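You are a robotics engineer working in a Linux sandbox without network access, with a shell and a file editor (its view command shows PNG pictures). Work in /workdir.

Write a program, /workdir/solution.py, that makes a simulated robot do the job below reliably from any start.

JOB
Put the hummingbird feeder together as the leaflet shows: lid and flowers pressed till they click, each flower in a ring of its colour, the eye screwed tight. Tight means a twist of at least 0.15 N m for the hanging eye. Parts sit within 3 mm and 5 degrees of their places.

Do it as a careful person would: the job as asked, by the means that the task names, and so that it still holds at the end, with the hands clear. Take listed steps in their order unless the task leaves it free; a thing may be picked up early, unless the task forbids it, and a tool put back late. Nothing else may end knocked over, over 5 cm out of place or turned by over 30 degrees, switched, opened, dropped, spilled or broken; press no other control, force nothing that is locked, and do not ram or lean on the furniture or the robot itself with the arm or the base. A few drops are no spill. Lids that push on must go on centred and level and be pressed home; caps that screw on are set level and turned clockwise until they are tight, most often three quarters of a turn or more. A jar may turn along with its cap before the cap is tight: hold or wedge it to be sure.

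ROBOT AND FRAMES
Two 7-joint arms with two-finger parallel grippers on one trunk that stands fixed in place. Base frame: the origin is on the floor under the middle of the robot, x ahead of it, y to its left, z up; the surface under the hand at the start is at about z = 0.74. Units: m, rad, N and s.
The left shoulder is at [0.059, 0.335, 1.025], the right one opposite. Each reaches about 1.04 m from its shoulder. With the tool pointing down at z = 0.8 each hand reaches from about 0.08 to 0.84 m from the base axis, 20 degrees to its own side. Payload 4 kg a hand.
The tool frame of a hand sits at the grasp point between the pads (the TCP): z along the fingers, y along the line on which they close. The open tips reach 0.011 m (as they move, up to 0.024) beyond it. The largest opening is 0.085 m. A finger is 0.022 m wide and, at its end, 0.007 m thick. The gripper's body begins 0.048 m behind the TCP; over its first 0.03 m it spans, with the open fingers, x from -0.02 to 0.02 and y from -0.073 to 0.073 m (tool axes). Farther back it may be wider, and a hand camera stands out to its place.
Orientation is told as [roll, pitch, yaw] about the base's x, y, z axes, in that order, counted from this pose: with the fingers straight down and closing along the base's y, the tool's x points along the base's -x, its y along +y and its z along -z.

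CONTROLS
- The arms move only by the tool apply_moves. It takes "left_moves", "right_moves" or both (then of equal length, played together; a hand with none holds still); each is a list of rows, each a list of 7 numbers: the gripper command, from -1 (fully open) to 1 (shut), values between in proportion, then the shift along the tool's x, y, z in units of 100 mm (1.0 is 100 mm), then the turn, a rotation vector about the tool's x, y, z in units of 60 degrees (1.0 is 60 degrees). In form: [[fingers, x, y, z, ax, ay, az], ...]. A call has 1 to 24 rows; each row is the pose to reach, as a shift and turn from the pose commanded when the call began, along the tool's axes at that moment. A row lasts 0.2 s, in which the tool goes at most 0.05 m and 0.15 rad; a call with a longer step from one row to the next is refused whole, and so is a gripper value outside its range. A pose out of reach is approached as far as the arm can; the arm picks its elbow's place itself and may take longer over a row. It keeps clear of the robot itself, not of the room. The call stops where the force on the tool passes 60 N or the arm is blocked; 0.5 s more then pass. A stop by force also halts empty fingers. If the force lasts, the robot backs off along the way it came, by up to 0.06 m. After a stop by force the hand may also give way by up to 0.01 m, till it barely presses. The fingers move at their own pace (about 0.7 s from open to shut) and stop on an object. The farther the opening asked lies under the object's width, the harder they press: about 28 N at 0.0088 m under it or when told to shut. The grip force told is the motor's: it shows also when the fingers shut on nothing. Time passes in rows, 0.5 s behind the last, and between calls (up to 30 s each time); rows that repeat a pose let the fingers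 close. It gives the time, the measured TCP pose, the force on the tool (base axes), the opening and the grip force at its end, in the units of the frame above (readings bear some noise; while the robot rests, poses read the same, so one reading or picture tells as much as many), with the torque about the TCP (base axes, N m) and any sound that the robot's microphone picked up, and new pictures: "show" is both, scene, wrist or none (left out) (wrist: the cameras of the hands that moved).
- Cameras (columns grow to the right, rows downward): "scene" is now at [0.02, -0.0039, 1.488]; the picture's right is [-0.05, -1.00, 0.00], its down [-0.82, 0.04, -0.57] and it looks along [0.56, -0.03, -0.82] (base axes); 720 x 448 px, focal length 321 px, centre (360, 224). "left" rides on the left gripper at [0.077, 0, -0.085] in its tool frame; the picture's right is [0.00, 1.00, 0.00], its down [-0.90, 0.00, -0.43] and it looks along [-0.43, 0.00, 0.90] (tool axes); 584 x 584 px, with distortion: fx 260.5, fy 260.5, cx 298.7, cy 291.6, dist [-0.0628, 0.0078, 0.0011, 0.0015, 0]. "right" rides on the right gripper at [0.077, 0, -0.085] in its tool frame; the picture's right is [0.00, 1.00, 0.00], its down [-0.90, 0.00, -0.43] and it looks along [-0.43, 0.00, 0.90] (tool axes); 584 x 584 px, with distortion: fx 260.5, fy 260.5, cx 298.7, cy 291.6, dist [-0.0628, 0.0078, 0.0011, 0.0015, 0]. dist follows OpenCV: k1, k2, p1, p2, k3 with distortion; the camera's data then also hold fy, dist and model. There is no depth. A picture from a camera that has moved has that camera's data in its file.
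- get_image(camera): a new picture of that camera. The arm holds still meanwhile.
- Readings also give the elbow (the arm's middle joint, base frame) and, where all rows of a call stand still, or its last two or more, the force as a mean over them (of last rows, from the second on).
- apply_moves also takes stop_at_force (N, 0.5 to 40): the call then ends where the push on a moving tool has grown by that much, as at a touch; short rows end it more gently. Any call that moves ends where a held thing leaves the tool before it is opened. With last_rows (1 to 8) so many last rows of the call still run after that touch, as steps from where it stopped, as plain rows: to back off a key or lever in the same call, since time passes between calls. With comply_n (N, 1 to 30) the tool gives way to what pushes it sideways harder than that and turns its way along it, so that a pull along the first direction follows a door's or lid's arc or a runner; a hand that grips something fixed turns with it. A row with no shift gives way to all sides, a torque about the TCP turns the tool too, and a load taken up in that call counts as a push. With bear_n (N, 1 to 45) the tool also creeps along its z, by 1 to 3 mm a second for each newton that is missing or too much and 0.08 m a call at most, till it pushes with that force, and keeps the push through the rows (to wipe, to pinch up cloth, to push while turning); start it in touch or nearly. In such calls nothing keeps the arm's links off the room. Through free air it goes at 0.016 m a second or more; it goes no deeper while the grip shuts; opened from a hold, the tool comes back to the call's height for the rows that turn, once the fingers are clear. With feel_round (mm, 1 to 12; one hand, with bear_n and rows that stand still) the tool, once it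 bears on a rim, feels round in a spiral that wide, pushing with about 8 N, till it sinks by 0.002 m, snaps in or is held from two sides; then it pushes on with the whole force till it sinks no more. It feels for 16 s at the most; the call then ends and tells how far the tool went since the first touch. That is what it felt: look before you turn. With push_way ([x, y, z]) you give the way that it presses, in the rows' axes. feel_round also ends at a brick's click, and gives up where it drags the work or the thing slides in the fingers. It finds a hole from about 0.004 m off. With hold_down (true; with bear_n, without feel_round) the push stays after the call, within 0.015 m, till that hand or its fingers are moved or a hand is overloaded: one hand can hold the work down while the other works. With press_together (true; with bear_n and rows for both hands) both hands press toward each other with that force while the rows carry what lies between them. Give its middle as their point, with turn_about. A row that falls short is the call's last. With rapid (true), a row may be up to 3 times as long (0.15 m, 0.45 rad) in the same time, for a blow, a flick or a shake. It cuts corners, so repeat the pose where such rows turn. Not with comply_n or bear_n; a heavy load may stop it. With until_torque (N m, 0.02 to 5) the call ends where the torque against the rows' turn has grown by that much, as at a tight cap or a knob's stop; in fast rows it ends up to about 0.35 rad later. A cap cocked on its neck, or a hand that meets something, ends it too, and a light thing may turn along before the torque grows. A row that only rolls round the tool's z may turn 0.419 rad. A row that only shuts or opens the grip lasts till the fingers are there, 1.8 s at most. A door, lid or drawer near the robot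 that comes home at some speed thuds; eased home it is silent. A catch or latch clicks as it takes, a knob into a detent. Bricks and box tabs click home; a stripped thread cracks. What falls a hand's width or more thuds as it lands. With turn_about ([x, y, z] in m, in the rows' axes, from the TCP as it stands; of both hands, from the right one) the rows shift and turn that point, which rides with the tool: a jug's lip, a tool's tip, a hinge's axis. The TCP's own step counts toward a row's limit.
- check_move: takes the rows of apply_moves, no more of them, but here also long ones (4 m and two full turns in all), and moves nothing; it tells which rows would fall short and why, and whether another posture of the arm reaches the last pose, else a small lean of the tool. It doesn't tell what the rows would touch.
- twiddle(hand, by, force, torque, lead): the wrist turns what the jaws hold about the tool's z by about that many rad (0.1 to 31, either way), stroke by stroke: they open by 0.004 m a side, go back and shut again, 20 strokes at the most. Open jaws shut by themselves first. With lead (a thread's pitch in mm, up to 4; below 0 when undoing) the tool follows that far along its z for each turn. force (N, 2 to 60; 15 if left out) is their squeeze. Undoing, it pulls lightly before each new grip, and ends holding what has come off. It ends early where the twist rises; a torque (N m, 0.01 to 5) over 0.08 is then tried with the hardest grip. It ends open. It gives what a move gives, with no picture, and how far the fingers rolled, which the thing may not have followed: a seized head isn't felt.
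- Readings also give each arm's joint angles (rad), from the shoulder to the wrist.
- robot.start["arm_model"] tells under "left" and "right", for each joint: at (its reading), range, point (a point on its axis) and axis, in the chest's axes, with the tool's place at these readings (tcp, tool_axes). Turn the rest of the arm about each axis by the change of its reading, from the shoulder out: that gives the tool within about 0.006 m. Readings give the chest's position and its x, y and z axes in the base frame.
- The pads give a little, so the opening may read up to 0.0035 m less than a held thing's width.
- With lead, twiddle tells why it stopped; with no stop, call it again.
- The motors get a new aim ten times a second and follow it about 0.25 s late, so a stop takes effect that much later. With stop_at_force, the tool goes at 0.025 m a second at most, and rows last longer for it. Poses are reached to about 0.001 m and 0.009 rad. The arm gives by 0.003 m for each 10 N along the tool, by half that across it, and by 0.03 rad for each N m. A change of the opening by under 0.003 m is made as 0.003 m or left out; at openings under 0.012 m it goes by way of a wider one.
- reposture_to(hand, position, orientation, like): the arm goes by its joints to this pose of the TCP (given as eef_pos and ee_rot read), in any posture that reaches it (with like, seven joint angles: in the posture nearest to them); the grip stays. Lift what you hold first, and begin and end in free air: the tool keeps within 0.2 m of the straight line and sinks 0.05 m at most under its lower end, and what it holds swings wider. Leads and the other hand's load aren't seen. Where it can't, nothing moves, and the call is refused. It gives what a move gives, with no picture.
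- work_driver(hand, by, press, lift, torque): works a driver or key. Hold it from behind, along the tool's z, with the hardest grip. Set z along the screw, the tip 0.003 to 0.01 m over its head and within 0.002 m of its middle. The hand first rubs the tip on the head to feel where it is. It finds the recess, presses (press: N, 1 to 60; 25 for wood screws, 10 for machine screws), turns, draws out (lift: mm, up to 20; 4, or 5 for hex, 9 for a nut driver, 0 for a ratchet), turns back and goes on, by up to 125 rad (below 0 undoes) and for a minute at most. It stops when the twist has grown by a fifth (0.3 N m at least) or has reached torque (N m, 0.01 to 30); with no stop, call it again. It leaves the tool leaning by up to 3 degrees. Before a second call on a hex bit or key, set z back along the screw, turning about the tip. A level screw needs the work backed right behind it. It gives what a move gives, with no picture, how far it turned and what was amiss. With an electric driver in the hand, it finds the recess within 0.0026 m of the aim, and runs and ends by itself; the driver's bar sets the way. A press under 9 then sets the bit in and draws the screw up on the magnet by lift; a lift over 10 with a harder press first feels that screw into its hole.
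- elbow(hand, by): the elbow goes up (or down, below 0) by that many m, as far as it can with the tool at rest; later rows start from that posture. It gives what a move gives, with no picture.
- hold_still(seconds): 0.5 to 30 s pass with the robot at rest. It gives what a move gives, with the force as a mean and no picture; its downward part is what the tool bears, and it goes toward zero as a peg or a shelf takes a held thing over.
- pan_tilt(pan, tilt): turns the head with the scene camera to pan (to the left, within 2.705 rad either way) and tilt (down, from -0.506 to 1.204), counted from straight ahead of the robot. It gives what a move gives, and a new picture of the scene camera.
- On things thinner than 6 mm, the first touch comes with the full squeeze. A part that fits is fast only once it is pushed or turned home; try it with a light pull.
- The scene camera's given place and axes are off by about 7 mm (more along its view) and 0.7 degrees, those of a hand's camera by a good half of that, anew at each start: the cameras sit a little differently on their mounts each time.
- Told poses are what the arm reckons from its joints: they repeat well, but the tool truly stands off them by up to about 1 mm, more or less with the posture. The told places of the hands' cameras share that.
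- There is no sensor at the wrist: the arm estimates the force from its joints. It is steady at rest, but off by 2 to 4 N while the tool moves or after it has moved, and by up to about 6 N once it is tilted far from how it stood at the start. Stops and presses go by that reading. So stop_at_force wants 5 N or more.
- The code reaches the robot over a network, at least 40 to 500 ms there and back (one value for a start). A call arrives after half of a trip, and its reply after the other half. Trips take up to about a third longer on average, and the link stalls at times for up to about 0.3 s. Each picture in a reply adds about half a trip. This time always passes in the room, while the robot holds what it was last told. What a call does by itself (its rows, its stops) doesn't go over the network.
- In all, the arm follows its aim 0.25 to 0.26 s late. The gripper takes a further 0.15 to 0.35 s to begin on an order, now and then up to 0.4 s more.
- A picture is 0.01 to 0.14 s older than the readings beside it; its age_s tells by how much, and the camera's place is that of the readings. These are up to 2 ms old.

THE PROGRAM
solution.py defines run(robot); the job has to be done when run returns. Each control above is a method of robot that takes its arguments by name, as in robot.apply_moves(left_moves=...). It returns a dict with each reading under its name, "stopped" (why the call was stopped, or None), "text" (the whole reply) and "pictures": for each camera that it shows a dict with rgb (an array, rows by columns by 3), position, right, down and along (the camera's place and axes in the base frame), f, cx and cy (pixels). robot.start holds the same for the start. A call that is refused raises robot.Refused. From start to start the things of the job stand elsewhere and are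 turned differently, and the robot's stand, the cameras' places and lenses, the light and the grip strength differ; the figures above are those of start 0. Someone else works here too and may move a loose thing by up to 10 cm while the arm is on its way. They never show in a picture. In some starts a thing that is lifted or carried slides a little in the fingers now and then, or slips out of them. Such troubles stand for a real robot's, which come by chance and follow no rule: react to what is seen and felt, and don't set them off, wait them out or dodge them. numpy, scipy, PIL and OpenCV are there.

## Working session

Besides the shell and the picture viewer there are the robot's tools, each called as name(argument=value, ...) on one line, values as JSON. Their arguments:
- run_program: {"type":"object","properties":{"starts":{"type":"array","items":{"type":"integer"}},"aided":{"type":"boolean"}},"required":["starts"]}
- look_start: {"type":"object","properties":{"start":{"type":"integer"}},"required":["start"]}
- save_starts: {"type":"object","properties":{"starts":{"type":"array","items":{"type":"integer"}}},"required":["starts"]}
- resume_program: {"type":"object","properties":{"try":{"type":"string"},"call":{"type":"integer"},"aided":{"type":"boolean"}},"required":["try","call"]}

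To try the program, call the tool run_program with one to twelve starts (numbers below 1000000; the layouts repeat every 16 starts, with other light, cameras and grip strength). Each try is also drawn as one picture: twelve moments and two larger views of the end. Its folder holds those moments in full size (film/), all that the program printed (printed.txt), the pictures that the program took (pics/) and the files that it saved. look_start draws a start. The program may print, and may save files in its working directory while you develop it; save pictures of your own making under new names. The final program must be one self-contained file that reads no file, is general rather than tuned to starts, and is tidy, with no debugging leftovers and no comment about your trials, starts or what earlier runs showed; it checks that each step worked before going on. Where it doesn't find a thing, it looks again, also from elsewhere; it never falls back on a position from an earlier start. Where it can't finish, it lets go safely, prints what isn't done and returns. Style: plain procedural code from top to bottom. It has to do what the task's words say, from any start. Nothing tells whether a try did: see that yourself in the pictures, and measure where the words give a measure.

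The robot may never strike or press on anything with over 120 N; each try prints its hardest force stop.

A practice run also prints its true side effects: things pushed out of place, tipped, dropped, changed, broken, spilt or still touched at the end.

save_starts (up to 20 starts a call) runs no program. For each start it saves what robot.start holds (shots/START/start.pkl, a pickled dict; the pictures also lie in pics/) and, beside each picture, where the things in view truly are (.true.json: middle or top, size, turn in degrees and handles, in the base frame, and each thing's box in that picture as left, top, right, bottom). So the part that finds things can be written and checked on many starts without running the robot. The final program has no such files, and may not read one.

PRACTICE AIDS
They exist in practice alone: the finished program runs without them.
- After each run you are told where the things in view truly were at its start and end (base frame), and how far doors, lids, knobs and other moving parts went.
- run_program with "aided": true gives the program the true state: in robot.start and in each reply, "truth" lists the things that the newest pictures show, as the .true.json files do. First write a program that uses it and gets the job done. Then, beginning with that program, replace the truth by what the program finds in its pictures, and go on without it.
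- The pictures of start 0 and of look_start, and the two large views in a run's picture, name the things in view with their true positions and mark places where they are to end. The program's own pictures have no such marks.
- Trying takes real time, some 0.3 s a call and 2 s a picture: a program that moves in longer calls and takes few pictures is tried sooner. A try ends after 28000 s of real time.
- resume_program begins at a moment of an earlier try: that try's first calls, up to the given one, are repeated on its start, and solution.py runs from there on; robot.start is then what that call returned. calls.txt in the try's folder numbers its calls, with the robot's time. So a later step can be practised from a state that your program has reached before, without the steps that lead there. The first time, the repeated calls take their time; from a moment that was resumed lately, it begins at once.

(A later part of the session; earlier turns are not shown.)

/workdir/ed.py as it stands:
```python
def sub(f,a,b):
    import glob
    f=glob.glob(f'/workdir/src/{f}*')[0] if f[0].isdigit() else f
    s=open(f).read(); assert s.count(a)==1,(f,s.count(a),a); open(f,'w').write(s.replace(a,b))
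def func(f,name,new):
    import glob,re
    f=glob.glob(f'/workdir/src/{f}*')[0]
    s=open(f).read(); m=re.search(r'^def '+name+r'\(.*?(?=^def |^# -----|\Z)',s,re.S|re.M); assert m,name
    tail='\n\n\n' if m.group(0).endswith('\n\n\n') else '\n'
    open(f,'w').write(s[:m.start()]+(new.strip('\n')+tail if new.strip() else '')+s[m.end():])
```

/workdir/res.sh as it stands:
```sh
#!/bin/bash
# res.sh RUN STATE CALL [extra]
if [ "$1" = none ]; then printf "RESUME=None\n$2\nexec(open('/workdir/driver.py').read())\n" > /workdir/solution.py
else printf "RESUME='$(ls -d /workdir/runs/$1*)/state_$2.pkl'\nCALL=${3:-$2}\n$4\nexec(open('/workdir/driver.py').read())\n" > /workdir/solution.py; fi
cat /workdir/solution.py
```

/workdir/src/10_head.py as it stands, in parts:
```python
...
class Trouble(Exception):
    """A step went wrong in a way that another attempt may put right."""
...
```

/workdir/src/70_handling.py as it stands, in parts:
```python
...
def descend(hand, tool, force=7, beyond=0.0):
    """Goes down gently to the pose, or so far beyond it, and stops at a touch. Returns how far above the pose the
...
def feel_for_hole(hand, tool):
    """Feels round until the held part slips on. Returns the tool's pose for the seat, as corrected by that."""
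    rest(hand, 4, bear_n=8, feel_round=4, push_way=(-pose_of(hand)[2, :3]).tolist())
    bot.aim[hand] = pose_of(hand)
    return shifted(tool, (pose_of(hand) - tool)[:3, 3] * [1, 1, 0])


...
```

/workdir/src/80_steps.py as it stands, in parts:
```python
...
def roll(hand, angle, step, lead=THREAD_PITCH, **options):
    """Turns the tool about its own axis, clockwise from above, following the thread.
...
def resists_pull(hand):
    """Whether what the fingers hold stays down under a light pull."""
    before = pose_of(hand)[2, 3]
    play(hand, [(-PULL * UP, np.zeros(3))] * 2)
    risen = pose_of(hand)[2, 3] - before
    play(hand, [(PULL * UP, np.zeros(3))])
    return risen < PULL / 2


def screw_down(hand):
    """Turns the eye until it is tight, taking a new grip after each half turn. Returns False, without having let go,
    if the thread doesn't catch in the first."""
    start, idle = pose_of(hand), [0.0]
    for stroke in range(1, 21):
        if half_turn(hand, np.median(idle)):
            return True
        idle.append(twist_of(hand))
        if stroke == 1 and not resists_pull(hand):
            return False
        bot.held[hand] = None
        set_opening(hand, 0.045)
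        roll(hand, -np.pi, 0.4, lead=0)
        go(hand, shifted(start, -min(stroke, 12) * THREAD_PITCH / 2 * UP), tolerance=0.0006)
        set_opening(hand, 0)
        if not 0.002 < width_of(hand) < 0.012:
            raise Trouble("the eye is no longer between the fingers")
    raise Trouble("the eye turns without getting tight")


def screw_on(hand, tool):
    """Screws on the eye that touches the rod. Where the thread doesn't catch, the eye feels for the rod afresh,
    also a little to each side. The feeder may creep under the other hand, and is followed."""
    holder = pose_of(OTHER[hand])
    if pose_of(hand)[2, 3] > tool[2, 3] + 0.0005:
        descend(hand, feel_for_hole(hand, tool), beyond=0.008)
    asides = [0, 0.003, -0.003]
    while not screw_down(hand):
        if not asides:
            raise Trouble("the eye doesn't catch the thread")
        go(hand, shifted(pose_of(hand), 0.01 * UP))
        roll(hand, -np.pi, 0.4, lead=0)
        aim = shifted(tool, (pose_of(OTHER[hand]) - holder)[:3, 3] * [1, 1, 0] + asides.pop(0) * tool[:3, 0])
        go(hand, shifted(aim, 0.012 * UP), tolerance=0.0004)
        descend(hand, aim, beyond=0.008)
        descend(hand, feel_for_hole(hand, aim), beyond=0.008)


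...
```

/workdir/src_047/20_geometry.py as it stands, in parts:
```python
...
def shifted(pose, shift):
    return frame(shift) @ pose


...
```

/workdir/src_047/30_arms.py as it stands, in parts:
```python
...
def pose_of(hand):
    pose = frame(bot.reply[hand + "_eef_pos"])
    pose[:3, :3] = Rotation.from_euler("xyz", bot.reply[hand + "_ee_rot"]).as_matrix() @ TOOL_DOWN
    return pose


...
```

```bash
cd /workdir && cut -c1-260 runs/050_start239/log.txt | head -70
```

```text
== #550 t=1287 eye
     match eye 0.898 tilt 108 z 0.7400
  examine True eye at [ 0.7   -0.146  0.75 ] tilt 108 turn -71
  pick right b18 l17  0.026
  again eye at [ 0.701 -0.146  0.75 ] tilt 108 turn -71
  width 0.0258
  held eye at [0.358 0.116 0.895] tilt 0 turn 178 moved [0. 0. 0.]
  aim left b-1 l0 lid at [0.434 0.114 0.778] tilt 0 turn -1
    #607 1403.6 apply l p [0.4405, 0.114, 0.9075] F [1.9, 1.0, 0.1] w 0.0061 39.8 {'stop_at_force': 7} stopped in row 4 (left hand): FORCE 
    #608 1405.2 apply l p [0.4406, 0.114, 0.9075] F [1.8, 0.9, -0.1] w 0.0061 39.2 {'stop_at_force': 7} stopped in row 2 (left hand): FORCE 
  lower above 2.9
    #613 1420.2 apply r p [0.4328, 0.0598, 0.8114] F [-3.1, -1.0, 0.3] w 0.0429 0.2 {'stop_at_force': 7} stopped in row 7 (right hand): FORCE 
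    #615 1440.5 apply l p [0.4394, 0.1133, 0.9075] F [3.7, 1.1, 5.2] w 0.0061 39.6 {'bear_n': 8, 'feel_round': 4}  {'the left tool went since the first touch': [-0.0008, -0.0004, -0.0001]}
    #616 1442.1 apply l p [0.4381, 0.1131, 0.9072] F [2.1, 0.6, -1.3] w 0.0061 39.3 {'stop_at_force': 7} stopped in row 3 (left hand): FORCE 
  pull False [3.0, 0.2]
    #625 1459.6 apply l p [0.4412, 0.1167, 0.9075] F [1.7, -0.1, -0.2] w 0.0061 39.9 {'stop_at_force': 7} stopped in row 4 (left hand): FORCE 
    #626 1461.1 apply l p [0.4414, 0.1165, 0.9075] F [1.6, 0.1, -0.5] w 0.0061 40.0 {'stop_at_force': 7} stopped in row 3 (left hand): FORCE 
    #627 1478.6 apply l p [0.4415, 0.1163, 0.9074] F [4.2, 0.5, 7.2] w 0.0061 39.2 {'bear_n': 8, 'feel_round': 4}  {'the left tool went since the first touch': [-0.0004, -0.0005, 0.0]}
    #628 1480.2 apply l p [0.4408, 0.1163, 0.9074] F [1.2, -0.5, 0.1] w 0.0061 39.7 {'stop_at_force': 7} stopped in row 2 (left hand): FORCE 
  pull False [2.5, -0.2]
    #637 1498.1 apply l p [0.4451, 0.1171, 0.9074] F [1.5, 1.1, 0.1] w 0.0061 39.9 {'stop_at_force': 7} stopped in row 4 (left hand): FORCE 
    #638 1499.6 apply l p [0.4446, 0.117, 0.9074] F [1.2, 0.6, 0.0] w 0.0061 39.9 {'stop_at_force': 7} stopped in row 3 (left hand): FORCE 
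    #639 1511.9 apply l p [0.4485, 0.1125, 0.8965] F [2.9, 1.1, -0.6] w 0.0061 39.5 {'bear_n': 8, 'feel_round': 4} stopped in row 4 (left hand): it sank and bears again, or is held from two sides {'the left tool went since the first touch': [0.0036, -0.0047, -
  pull True [1.7, -0.1]
Trouble: the eye turns without getting tight.
== #768 t=1838 eye
  survey  []
  askew 0.6
  on feeder False 111111
  survey {'wide': False} []
  survey {'wide': True} []
  SHIFT -52
  askew 0.8
  PINCH [0.4352 0.1168 0.852 ] 0.007
    #866 2122.7 apply l p [0.4355, 0.1167, 0.8891] F [1.2, 0.5, 0.4] w 0.0247 0.0 {'stop_at_force': 5} stopped in row 3 (left hand): FORCE 
    #867 2124.3 apply l p [0.4358, 0.1162, 0.8886] F [1.0, 0.1, -0.6] w 0.0247 0.0 {'stop_at_force': 5} stopped in row 2 (left hand): FORCE 
Trouble: the left hand met something on the feeder.
== #868 t=2126 eye
  survey  []
  askew 0.8
  on feeder False 111111
  survey {'wide': False} []
  survey {'wide': True} []
  SHIFT 128
  askew 0.8
  PINCH [0.4352 0.1172 0.852 ] 0.007
    #967 2407.2 apply l p [0.4349, 0.116, 0.8879] F [1.9, -0.4, 0.1] w 0.0251 0.0 {'stop_at_force': 5} stopped in row 5 (left hand): FORCE 
    #968 2408.8 apply l p [0.4361, 0.1168, 0.8876] F [2.2, 0.0, 1.5] w 0.0251 0.2 {'stop_at_force': 5} stopped in row 3 (left hand): FORCE 
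Trouble: the left hand met something on the feeder.
== #969 t=2410 eye
  survey  []
  askew 0.8
  on feeder False 111111
     match eye 0.602 tilt 0 z 0.7674
  examine False eye at [0.471 0.11  0.764] tilt 0 turn 0
  survey {'wide': False} []
  survey {'wide': True} []
  SHIFT 260
  askew 0.7
  PINCH [0.4352 0.117  0.852 ] 0.007
    #1072 2699.0 apply l p [0.4352, 0.1165, 0.887] F [0.9, -0.3, -0.1] w 0.0255 0.3 {'stop_at_force': 5} stopped in row 5 (left hand): FORCE 
    #1073 2700.5 apply l p [0.4357, 0.1168, 0.8865] F [1.0, -0.5, 0.8] w 0.0255 0.2 {'stop_at_force': 5} stopped in row 3 (left hand): FORCE 
Trouble: the left hand met something on the feeder.
== #1074 t=2702 eye
  survey  []
  askew 0.6
  on feeder False 211111
     match eye 0.588 tilt 0 z 0.7700
  examine False eye at [0.471 0.112 0.764] tilt 0 turn 0
  survey {'wide': False} []
```

View /workdir/runs/050_start239/film.png

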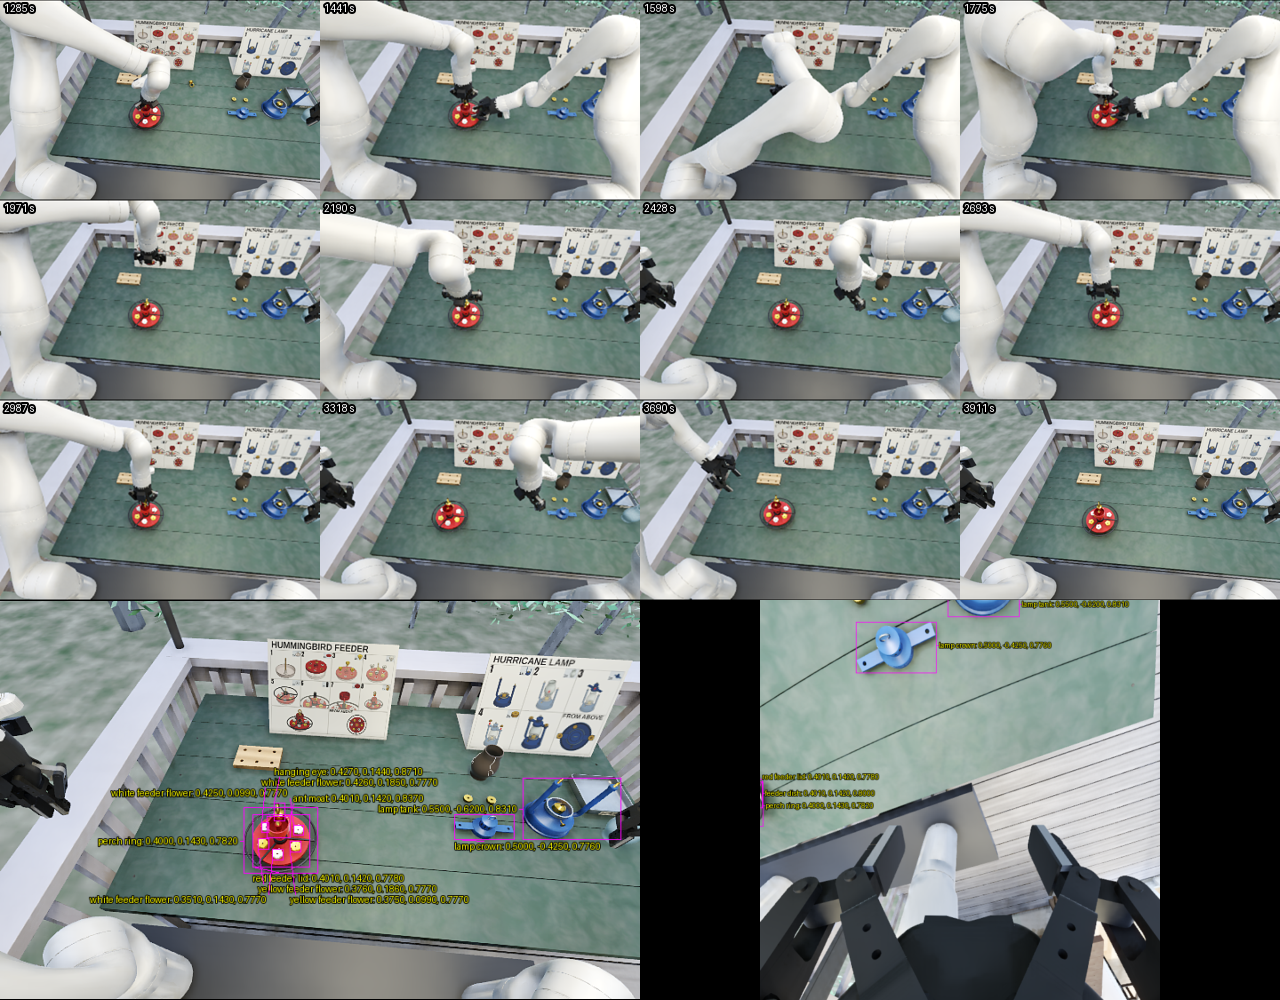

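```bash
cd /workdir && awk '/#550/,/#628 t/' runs/048_start239/log.txt | cut -c1-300 | head -30; grep -h "lower above" -B3 runs/04[78]*/log.txt | grep -c . ; for f in runs/04[378]*/log.txt; do awk '/ eye$/{e=1} e&&/lower above/{printf "%s ",$3}' $f; done; echo; for f in runs/04[378]*/log.txt; do awk '/ eye$/{e=1} e&&/feel_round/{print FILENAME, $0}' $f | cut -c1-20,60-330; done
```

```text
== #550 t=1287 eye
     match eye 0.892 tilt 108 z 0.7400
  examine True eye at [ 0.7   -0.146  0.75 ] tilt 108 turn -71
  pick right b19 l17  0.026
  again eye at [ 0.701 -0.146  0.75 ] tilt 108 turn -71
  width 0.0258
  held eye at [0.357 0.116 0.895] tilt 0 turn 179 moved [0. 0. 0.]
  aim left b-1 l0 lid at [0.434 0.114 0.778] tilt 0 turn -1
    #605 1398.6 apply l p [0.4339, 0.113, 0.9064] F [2.2, 1.2, 0.0] w 0.0061 39.7 {'stop_at_force': 7} stopped in row 4 (left hand): FORCE 
  lower above 1.8
    #610 1413.5 apply r p [0.4335, 0.0602, 0.8114] F [-4.0, 0.0, 0.4] w 0.0429 0.3 {'stop_at_force': 7} stopped in row 7 (right hand): FORCE 
    #612 1433.6 apply l p [0.4337, 0.113, 0.9062] F [3.9, 1.3, 4.8] w 0.0061 39.3 {'bear_n': 8, 'feel_round': 4}  {'the left tool went since the first touch': [0.0001, 0.0002, -0.0001]}
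    #613 1435.0 apply l p [0.4325, 0.113, 0.9061] F [2.7, 1.4, -1.1] w 0.0061 39.8 {'stop_at_force': 7} stopped in row 2 (left hand): FORCE 
Trouble: the eye is no longer between the fingers.
== #628 t=1471 eye
1319
-0.9 1.9 0.1 0.4 -0.2 -0.2 3.2 2.2 3.7 -0.6 3.2 0.1 -3.0 -0.9 -2.7 0.5 1.3 -2.1 3.3 1.8 -0.6 -0.5 1.2 -2.5 
runs/047_start221/lo, -0.044, 0.9026] F [-3.5, 4.7, 7.5] w 0.0059 24.9 {'bear_n': 8, 'feel_round': 4}  {'the left tool went since the first touch': [0.0026, 0.0026, -0.0036]}
runs/047_start226/lo, -0.0228, 0.9049] F [2.0, 4.2, 3.6] w 0.006 19.8 {'bear_n': 8, 'feel_round': 4}  {'the left tool went since the first touch': [-0.0008, -0.0006, 0.0004]}
runs/047_start227/lo, 0.1227, 0.903] F [2.2, 0.7, 7.8] w 0.0056 37.1 {'bear_n': 8, 'feel_round': 4}  {'the left tool went since the first touch': [0.0008, 0.0033, -0.0001]}
runs/047_start228/lo, -0.0302, 0.9047] F [-0.4, 3.8, 4.9] w 0.0058 26.2 {'bear_n': 8, 'feel_round': 4}  {'the left tool went since the first touch': [0.0002, -0.0006, -0.0036]}
runs/047_start230/lo, 0.1435, 0.9047] F [-2.1, -2.2, 1.0] w 0.0059 26.6 {'bear_n': 8, 'feel_round': 4} stopped in row 4 (right hand): it sank and bears again, or is held from two sides {'the right tool went since the first touch': [0.0011, 0.0018, -0.0031]}
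runs/048_start236/lo, 0.0143, 0.9055] F [9.0, -11.5, 4.6] w 0.0056 26.0 {'bear_n': 8, 'feel_round': 4}  {'the left tool went since the first touch': [-0.0002, 0.0031, -0.0004]}
runs/048_start238/lo, -0.0625, 0.9041] F [1.4, -0.9, 6.2] w 0.0056 37.7 {'bear_n': 8, 'feel_round': 4}  {'the left tool went since the first touch': [0.0032, 0.0024, -0.0035]}
runs/048_start239/lo, 0.113, 0.9062] F [3.9, 1.3, 4.8] w 0.0061 39.3 {'bear_n': 8, 'feel_round': 4}  {'the left tool went since the first touch': [0.0001, 0.0002, -0.0001]}
runs/048_start242/lo, -0.0215, 0.9057] F [-1.9, 1.5, 13.6] w 0.0061 26.0 {'bear_n': 8, 'feel_round': 4}  {'the left tool went since the first touch': [0.0001, 0.0018, -0.0003]}
```

```bash
cd /workdir && cat > /tmp/e.py <<'EOF'
from ed import *
sub('80',"    return risen < PULL / 2\n","    return risen < PULL / 4\n")
sub('80','''        if stroke == 1 and not resists_pull(hand):
            return False
''','''        if stroke == 1 and not resists_pull(hand):
            roll(hand, -np.pi, 0.4)
            return False
''')
sub('80','''Returns False, without having let go,
    if the thread doesn't catch in the first."""''','''If the thread doesn't catch in the
    first, turns back without having let go, and returns False."""''')
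func('80','screw_on','''def screw_on(hand, tool):
    """Screws on the eye that touches the rod. Where it slides off or the thread doesn't catch, it feels for the rod
    afresh, also a little to each side. The feeder may creep under the other hand, and is followed."""
    holder, aim, asides = pose_of(OTHER[hand]), tool, [0, 0.003, -0.003]
    while True:
        if pose_of(hand)[2, 3] > tool[2, 3] + 0.0005:
            descend(hand, feel_for_hole(hand, aim), beyond=0.008)
        if pose_of(hand)[2, 3] > tool[2, 3] - 0.006 and screw_down(hand):
            return
        go(hand, shifted(pose_of(hand), (tool[2, 3] + 0.012 - pose_of(hand)[2, 3]) * UP))
        if not asides:
            raise Trouble("the eye doesn't catch the thread")
        aim = shifted(tool, (pose_of(OTHER[hand]) - holder)[:3, 3] * [1, 1, 0] + asides.pop(0) * tool[:3, 0])
        go(hand, shifted(aim, 0.012 * UP), tolerance=0.0004)
        descend(hand, aim, beyond=0.008)
''')
EOF
python3 /tmp/e.py; python3 lint.py; sed -n '/^def screw_down/,/^def fit_eye/p' src/80_steps.py; cat solution.py
```

```text
unused run
undefined {'floor'}
lines 1976 long [] blank runs 0
def screw_down(hand):
    """Turns the eye until it is tight, taking a new grip after each half turn. If the thread doesn't catch in the
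    first, turns back without having let go, and returns False."""
    start, idle = pose_of(hand), [0.0]
    for stroke in range(1, 21):
        if half_turn(hand, np.median(idle)):
            return True
        idle.append(twist_of(hand))
        if stroke == 1 and not resists_pull(hand):
            roll(hand, -np.pi, 0.4)
            return False
        bot.held[hand] = None
        set_opening(hand, 0.045)
        roll(hand, -np.pi, 0.4, lead=0)
        go(hand, shifted(start, -min(stroke, 12) * THREAD_PITCH / 2 * UP), tolerance=0.0006)
        set_opening(hand, 0)
        if not 0.002 < width_of(hand) < 0.012:
            raise Trouble("the eye is no longer between the fingers")
    raise Trouble("the eye turns without getting tight")


def screw_on(hand, tool):
    """Screws on the eye that touches the rod. Where it slides off or the thread doesn't catch, it feels for the rod
    afresh, also a little to each side. The feeder may creep under the other hand, and is followed."""
    holder, aim, asides = pose_of(OTHER[hand]), tool, [0, 0.003, -0.003]
    while True:
        if pose_of(hand)[2, 3] > tool[2, 3] + 0.0005:
            descend(hand, feel_for_hole(hand, aim), beyond=0.008)
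        if pose_of(hand)[2, 3] > tool[2, 3] - 0.006 and screw_down(hand):
            return
        go(hand, shifted(pose_of(hand), (tool[2, 3] + 0.012 - pose_of(hand)[2, 3]) * UP))
        if not asides:
            raise Trouble("the eye doesn't catch the thread")
        aim = shifted(tool, (pose_of(OTHER[hand]) - holder)[:3, 3] * [1, 1, 0] + asides.pop(0) * tool[:3, 0])
        go(hand, shifted(aim, 0.012 * UP), tolerance=0.0004)
        descend(hand, aim, beyond=0.008)


def fit_eye(pose):
RESUME='/workdir/runs/048_start239/state_550.pkl'
CALL=550
def HOOK():
    f=G['aim_at_seat']; G['aim_at_seat']=lambda h:shifted(f(h),np.array([0.0065,0,0])) if not G.setdefault('_once',[]) and not G['_once'].append(1) else f(h)
exec(open('/workdir/driver.py').read())
```

resume_program(try="048_start239", call=550)

```text
start 239: the program ran to its end; ended at 1770 s after 191 calls; force stops 0; side effects: none; picture: runs/051_start239/film.png
truly, at the start (base frame, m): feeder dish middle [0.431, 0.113, 0.8], turned -175.0 degrees; perch ring middle [0.513, -0.174, 0.746], turned 138.0 degrees; spacer tube middle [0.674, 0.087, 0.757], turned -165.0 degrees; ant moat middle [0.733, -0.069, 0.752], turned 84.0 degrees; red feeder lid middle [0.51, 0.353, 0.752], turned -171.0 degrees; yellow feeder flower middle [0.625, 0.21, 0.752], turned 136.0 degrees; white feeder flower middle [0.748, 0.079, 0.752], turned 63.0 degrees; yellow feeder flower middle [0.574, 0.089, 0.752], turned 61.0 degrees; white feeder flower middle [0.728, 0.131, 0.752], turned 72.0 degrees; yellow feeder flower middle [0.595, 0.023, 0.752], turned -1.0 degrees; white feeder flower middle [0.801, -0.037, 0.752], turned -81.0 degrees; hanging eye middle [0.699, -0.146, 0.749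], turned -71.0 degrees; lamp crown middle [0.5, -0.425, 0.776], turned -90.0 degrees; thumb nut middle [0.6, -0.4, 0.747], turned -90.0 degrees; thumb nut middle [0.6, -0.47, 0.747], turned -90.0 degrees; sooty cracked globe middle [0.71, -0.46, 0.795], turned -90.0 degrees
truly, at the end (base frame, m): feeder dish middle [0.434, 0.115, 0.8], turned -177.0 degrees; perch ring middle [0.433, 0.116, 0.782], turned -1.0 degrees; ant moat middle [0.434, 0.115, 0.837], turned 68.0 degrees; red feeder lid middle [0.434, 0.115, 0.778], turned -2.0 degrees; yellow feeder flower middle [0.41, 0.159, 0.777], turned 75.0 degrees; white feeder flower middle [0.457, 0.071, 0.777], turned 152.0 degrees; yellow feeder flower middle [0.407, 0.073, 0.777], turned -179.0 degrees; white feeder flower middle [0.46, 0.158, 0.777], turned -50.0 degrees; yellow feeder flower middle [0.484, 0.114, 0.777], turned -3.0 degrees; white feeder flower middle [0.384, 0.117, 0.777], turned -82.0 degrees; hanging eye middle [0.434, 0.115, 0.873], turned 129.0 degrees; lamp crown middle [0.5, -0.425, 0.776], turned -90.0 degrees; lamp tank middle [0.55, -0.62, 0.831], turned -90.0 degrees
0 troubles; The feeder is complete.
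```

```bash
cd /workdir && cut -c1-300 runs/051_start239/log.txt | tail -n +8
```

```text
  aim left b-1 l0 lid at [0.434 0.114 0.778] tilt 0 turn -1
    #604 1398.6 apply l p [0.4408, 0.1133, 0.9073] F [2.4, 1.2, -0.5] w 0.0061 39.9 {'stop_at_force': 7} stopped in row 4 (left hand): FORCE 
    #605 1400.1 apply l p [0.4408, 0.1137, 0.9073] F [2.1, 0.9, -0.6] w 0.0061 39.6 {'stop_at_force': 7} stopped in row 3 (left hand): FORCE 
  lower above 2.7
    #610 1415.0 apply r p [0.4332, 0.0602, 0.8114] F [-4.2, 0.5, 0.2] w 0.0429 0.0 {'stop_at_force': 7} stopped in row 7 (right hand): FORCE 
    #612 1435.2 apply l p [0.4403, 0.113, 0.9073] F [4.9, 1.6, 6.5] w 0.0061 39.5 {'bear_n': 8, 'feel_round': 4}  {'the left tool went since the first touch': [-0.0002, -0.0002, 0.0]}
    #613 1436.7 apply l p [0.4391, 0.1129, 0.9073] F [1.9, 1.5, -0.8] w 0.0061 39.5 {'stop_at_force': 7} stopped in row 2 (left hand): FORCE 
  pull False [2.8, -0.1]
    #621 1453.0 apply l p [0.4414, 0.1165, 0.9073] F [2.4, 1.0, -0.8] w 0.0061 39.1 {'stop_at_force': 7} stopped in row 4 (left hand): FORCE 
    #622 1454.4 apply l p [0.4413, 0.1168, 0.9073] F [2.6, 1.1, -1.0] w 0.0061 39.8 {'stop_at_force': 7} stopped in row 2 (left hand): FORCE 
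    #623 1472.0 apply l p [0.4429, 0.116, 0.9069] F [1.4, 2.8, 7.9] w 0.0061 39.7 {'bear_n': 8, 'feel_round': 4}  {'the left tool went since the first touch': [0.0009, -0.0003, 0.0]}
    #624 1473.6 apply l p [0.4424, 0.1156, 0.9069] F [2.4, 1.8, 0.4] w 0.0061 40.1 {'stop_at_force': 7} stopped in row 3 (left hand): FORCE 
  pull False [1.9, -0.2]
    #633 1493.0 apply l p [0.4453, 0.1188, 0.9071] F [1.8, 0.9, -0.1] w 0.0061 39.4 {'stop_at_force': 7} stopped in row 4 (left hand): FORCE 
    #634 1494.4 apply l p [0.4454, 0.1185, 0.9071] F [2.2, 0.6, -0.4] w 0.0061 39.4 {'stop_at_force': 7} stopped in row 2 (left hand): FORCE 
    #635 1505.8 apply l p [0.4499, 0.1207, 0.8961] F [2.5, 1.6, -0.2] w 0.0061 39.8 {'bear_n': 8, 'feel_round': 4} stopped in row 4 (left hand): it sank and bears again, or is held from two sides {'the left tool went since the first touch': [0.0049, 0.002, -0.0109]}
    #639 1511.9 apply l p [0.4396, 0.1182, 0.9071] F [2.7, 1.5, -0.6] w 0.0061 39.6 {'stop_at_force': 7} stopped in row 4 (left hand): FORCE 
    #640 1513.5 apply l p [0.4393, 0.1178, 0.9072] F [2.0, 1.4, -0.4] w 0.0061 39.9 {'stop_at_force': 7} stopped in row 3 (left hand): FORCE 
    #641 1528.6 apply l p [0.435, 0.1181, 0.9036] F [-1.6, 2.1, 0.1] w 0.0061 39.4 {'bear_n': 8, 'feel_round': 4} stopped in row 4 (left hand): it sank and bears again, or is held from two sides {'the left tool went since the first touch': [-0.0044, 0.0, -0.0033]}
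    #642 1530.1 apply l p [0.435, 0.1184, 0.9035] F [-1.2, 0.9, 0.1] w 0.0061 39.5 {'stop_at_force': 7} stopped in row 2 (left hand): FORCE 
  pull True [0.2, 0.1]
    #717 1716.4 apply l p [0.4349, 0.1184, 0.8968] F [2.9, 0.5, -0.8] w 0.0057 39.9 {'until_torque': 0.35} stopped in row 4 (left hand): the torque grew by the amount asked 
  strokes 15 |-0.01 |0.00 |-0.05 |-0.02 |-0.10 |-0.09 |-0.14 |-0.11 |-0.02 |-0.03 |-0.01 |-0.09 |-0.10 |0.03 STOP -0.23 0.28 0.18 0.39 0.31 0.32 0.32 w 0.0061
  askew 0.5
  on feeder eye at [0.435 0.116 0.872] tilt 0 turn 129 111111
The eye is in place.
The feeder is complete.
cpu 5.019377379 clock 1769.9 calls 741
```

```bash
cd /workdir && cp -r src src_051 && ./res.sh none ""
```

```text
RESUME=None

exec(open('/workdir/driver.py').read())
```

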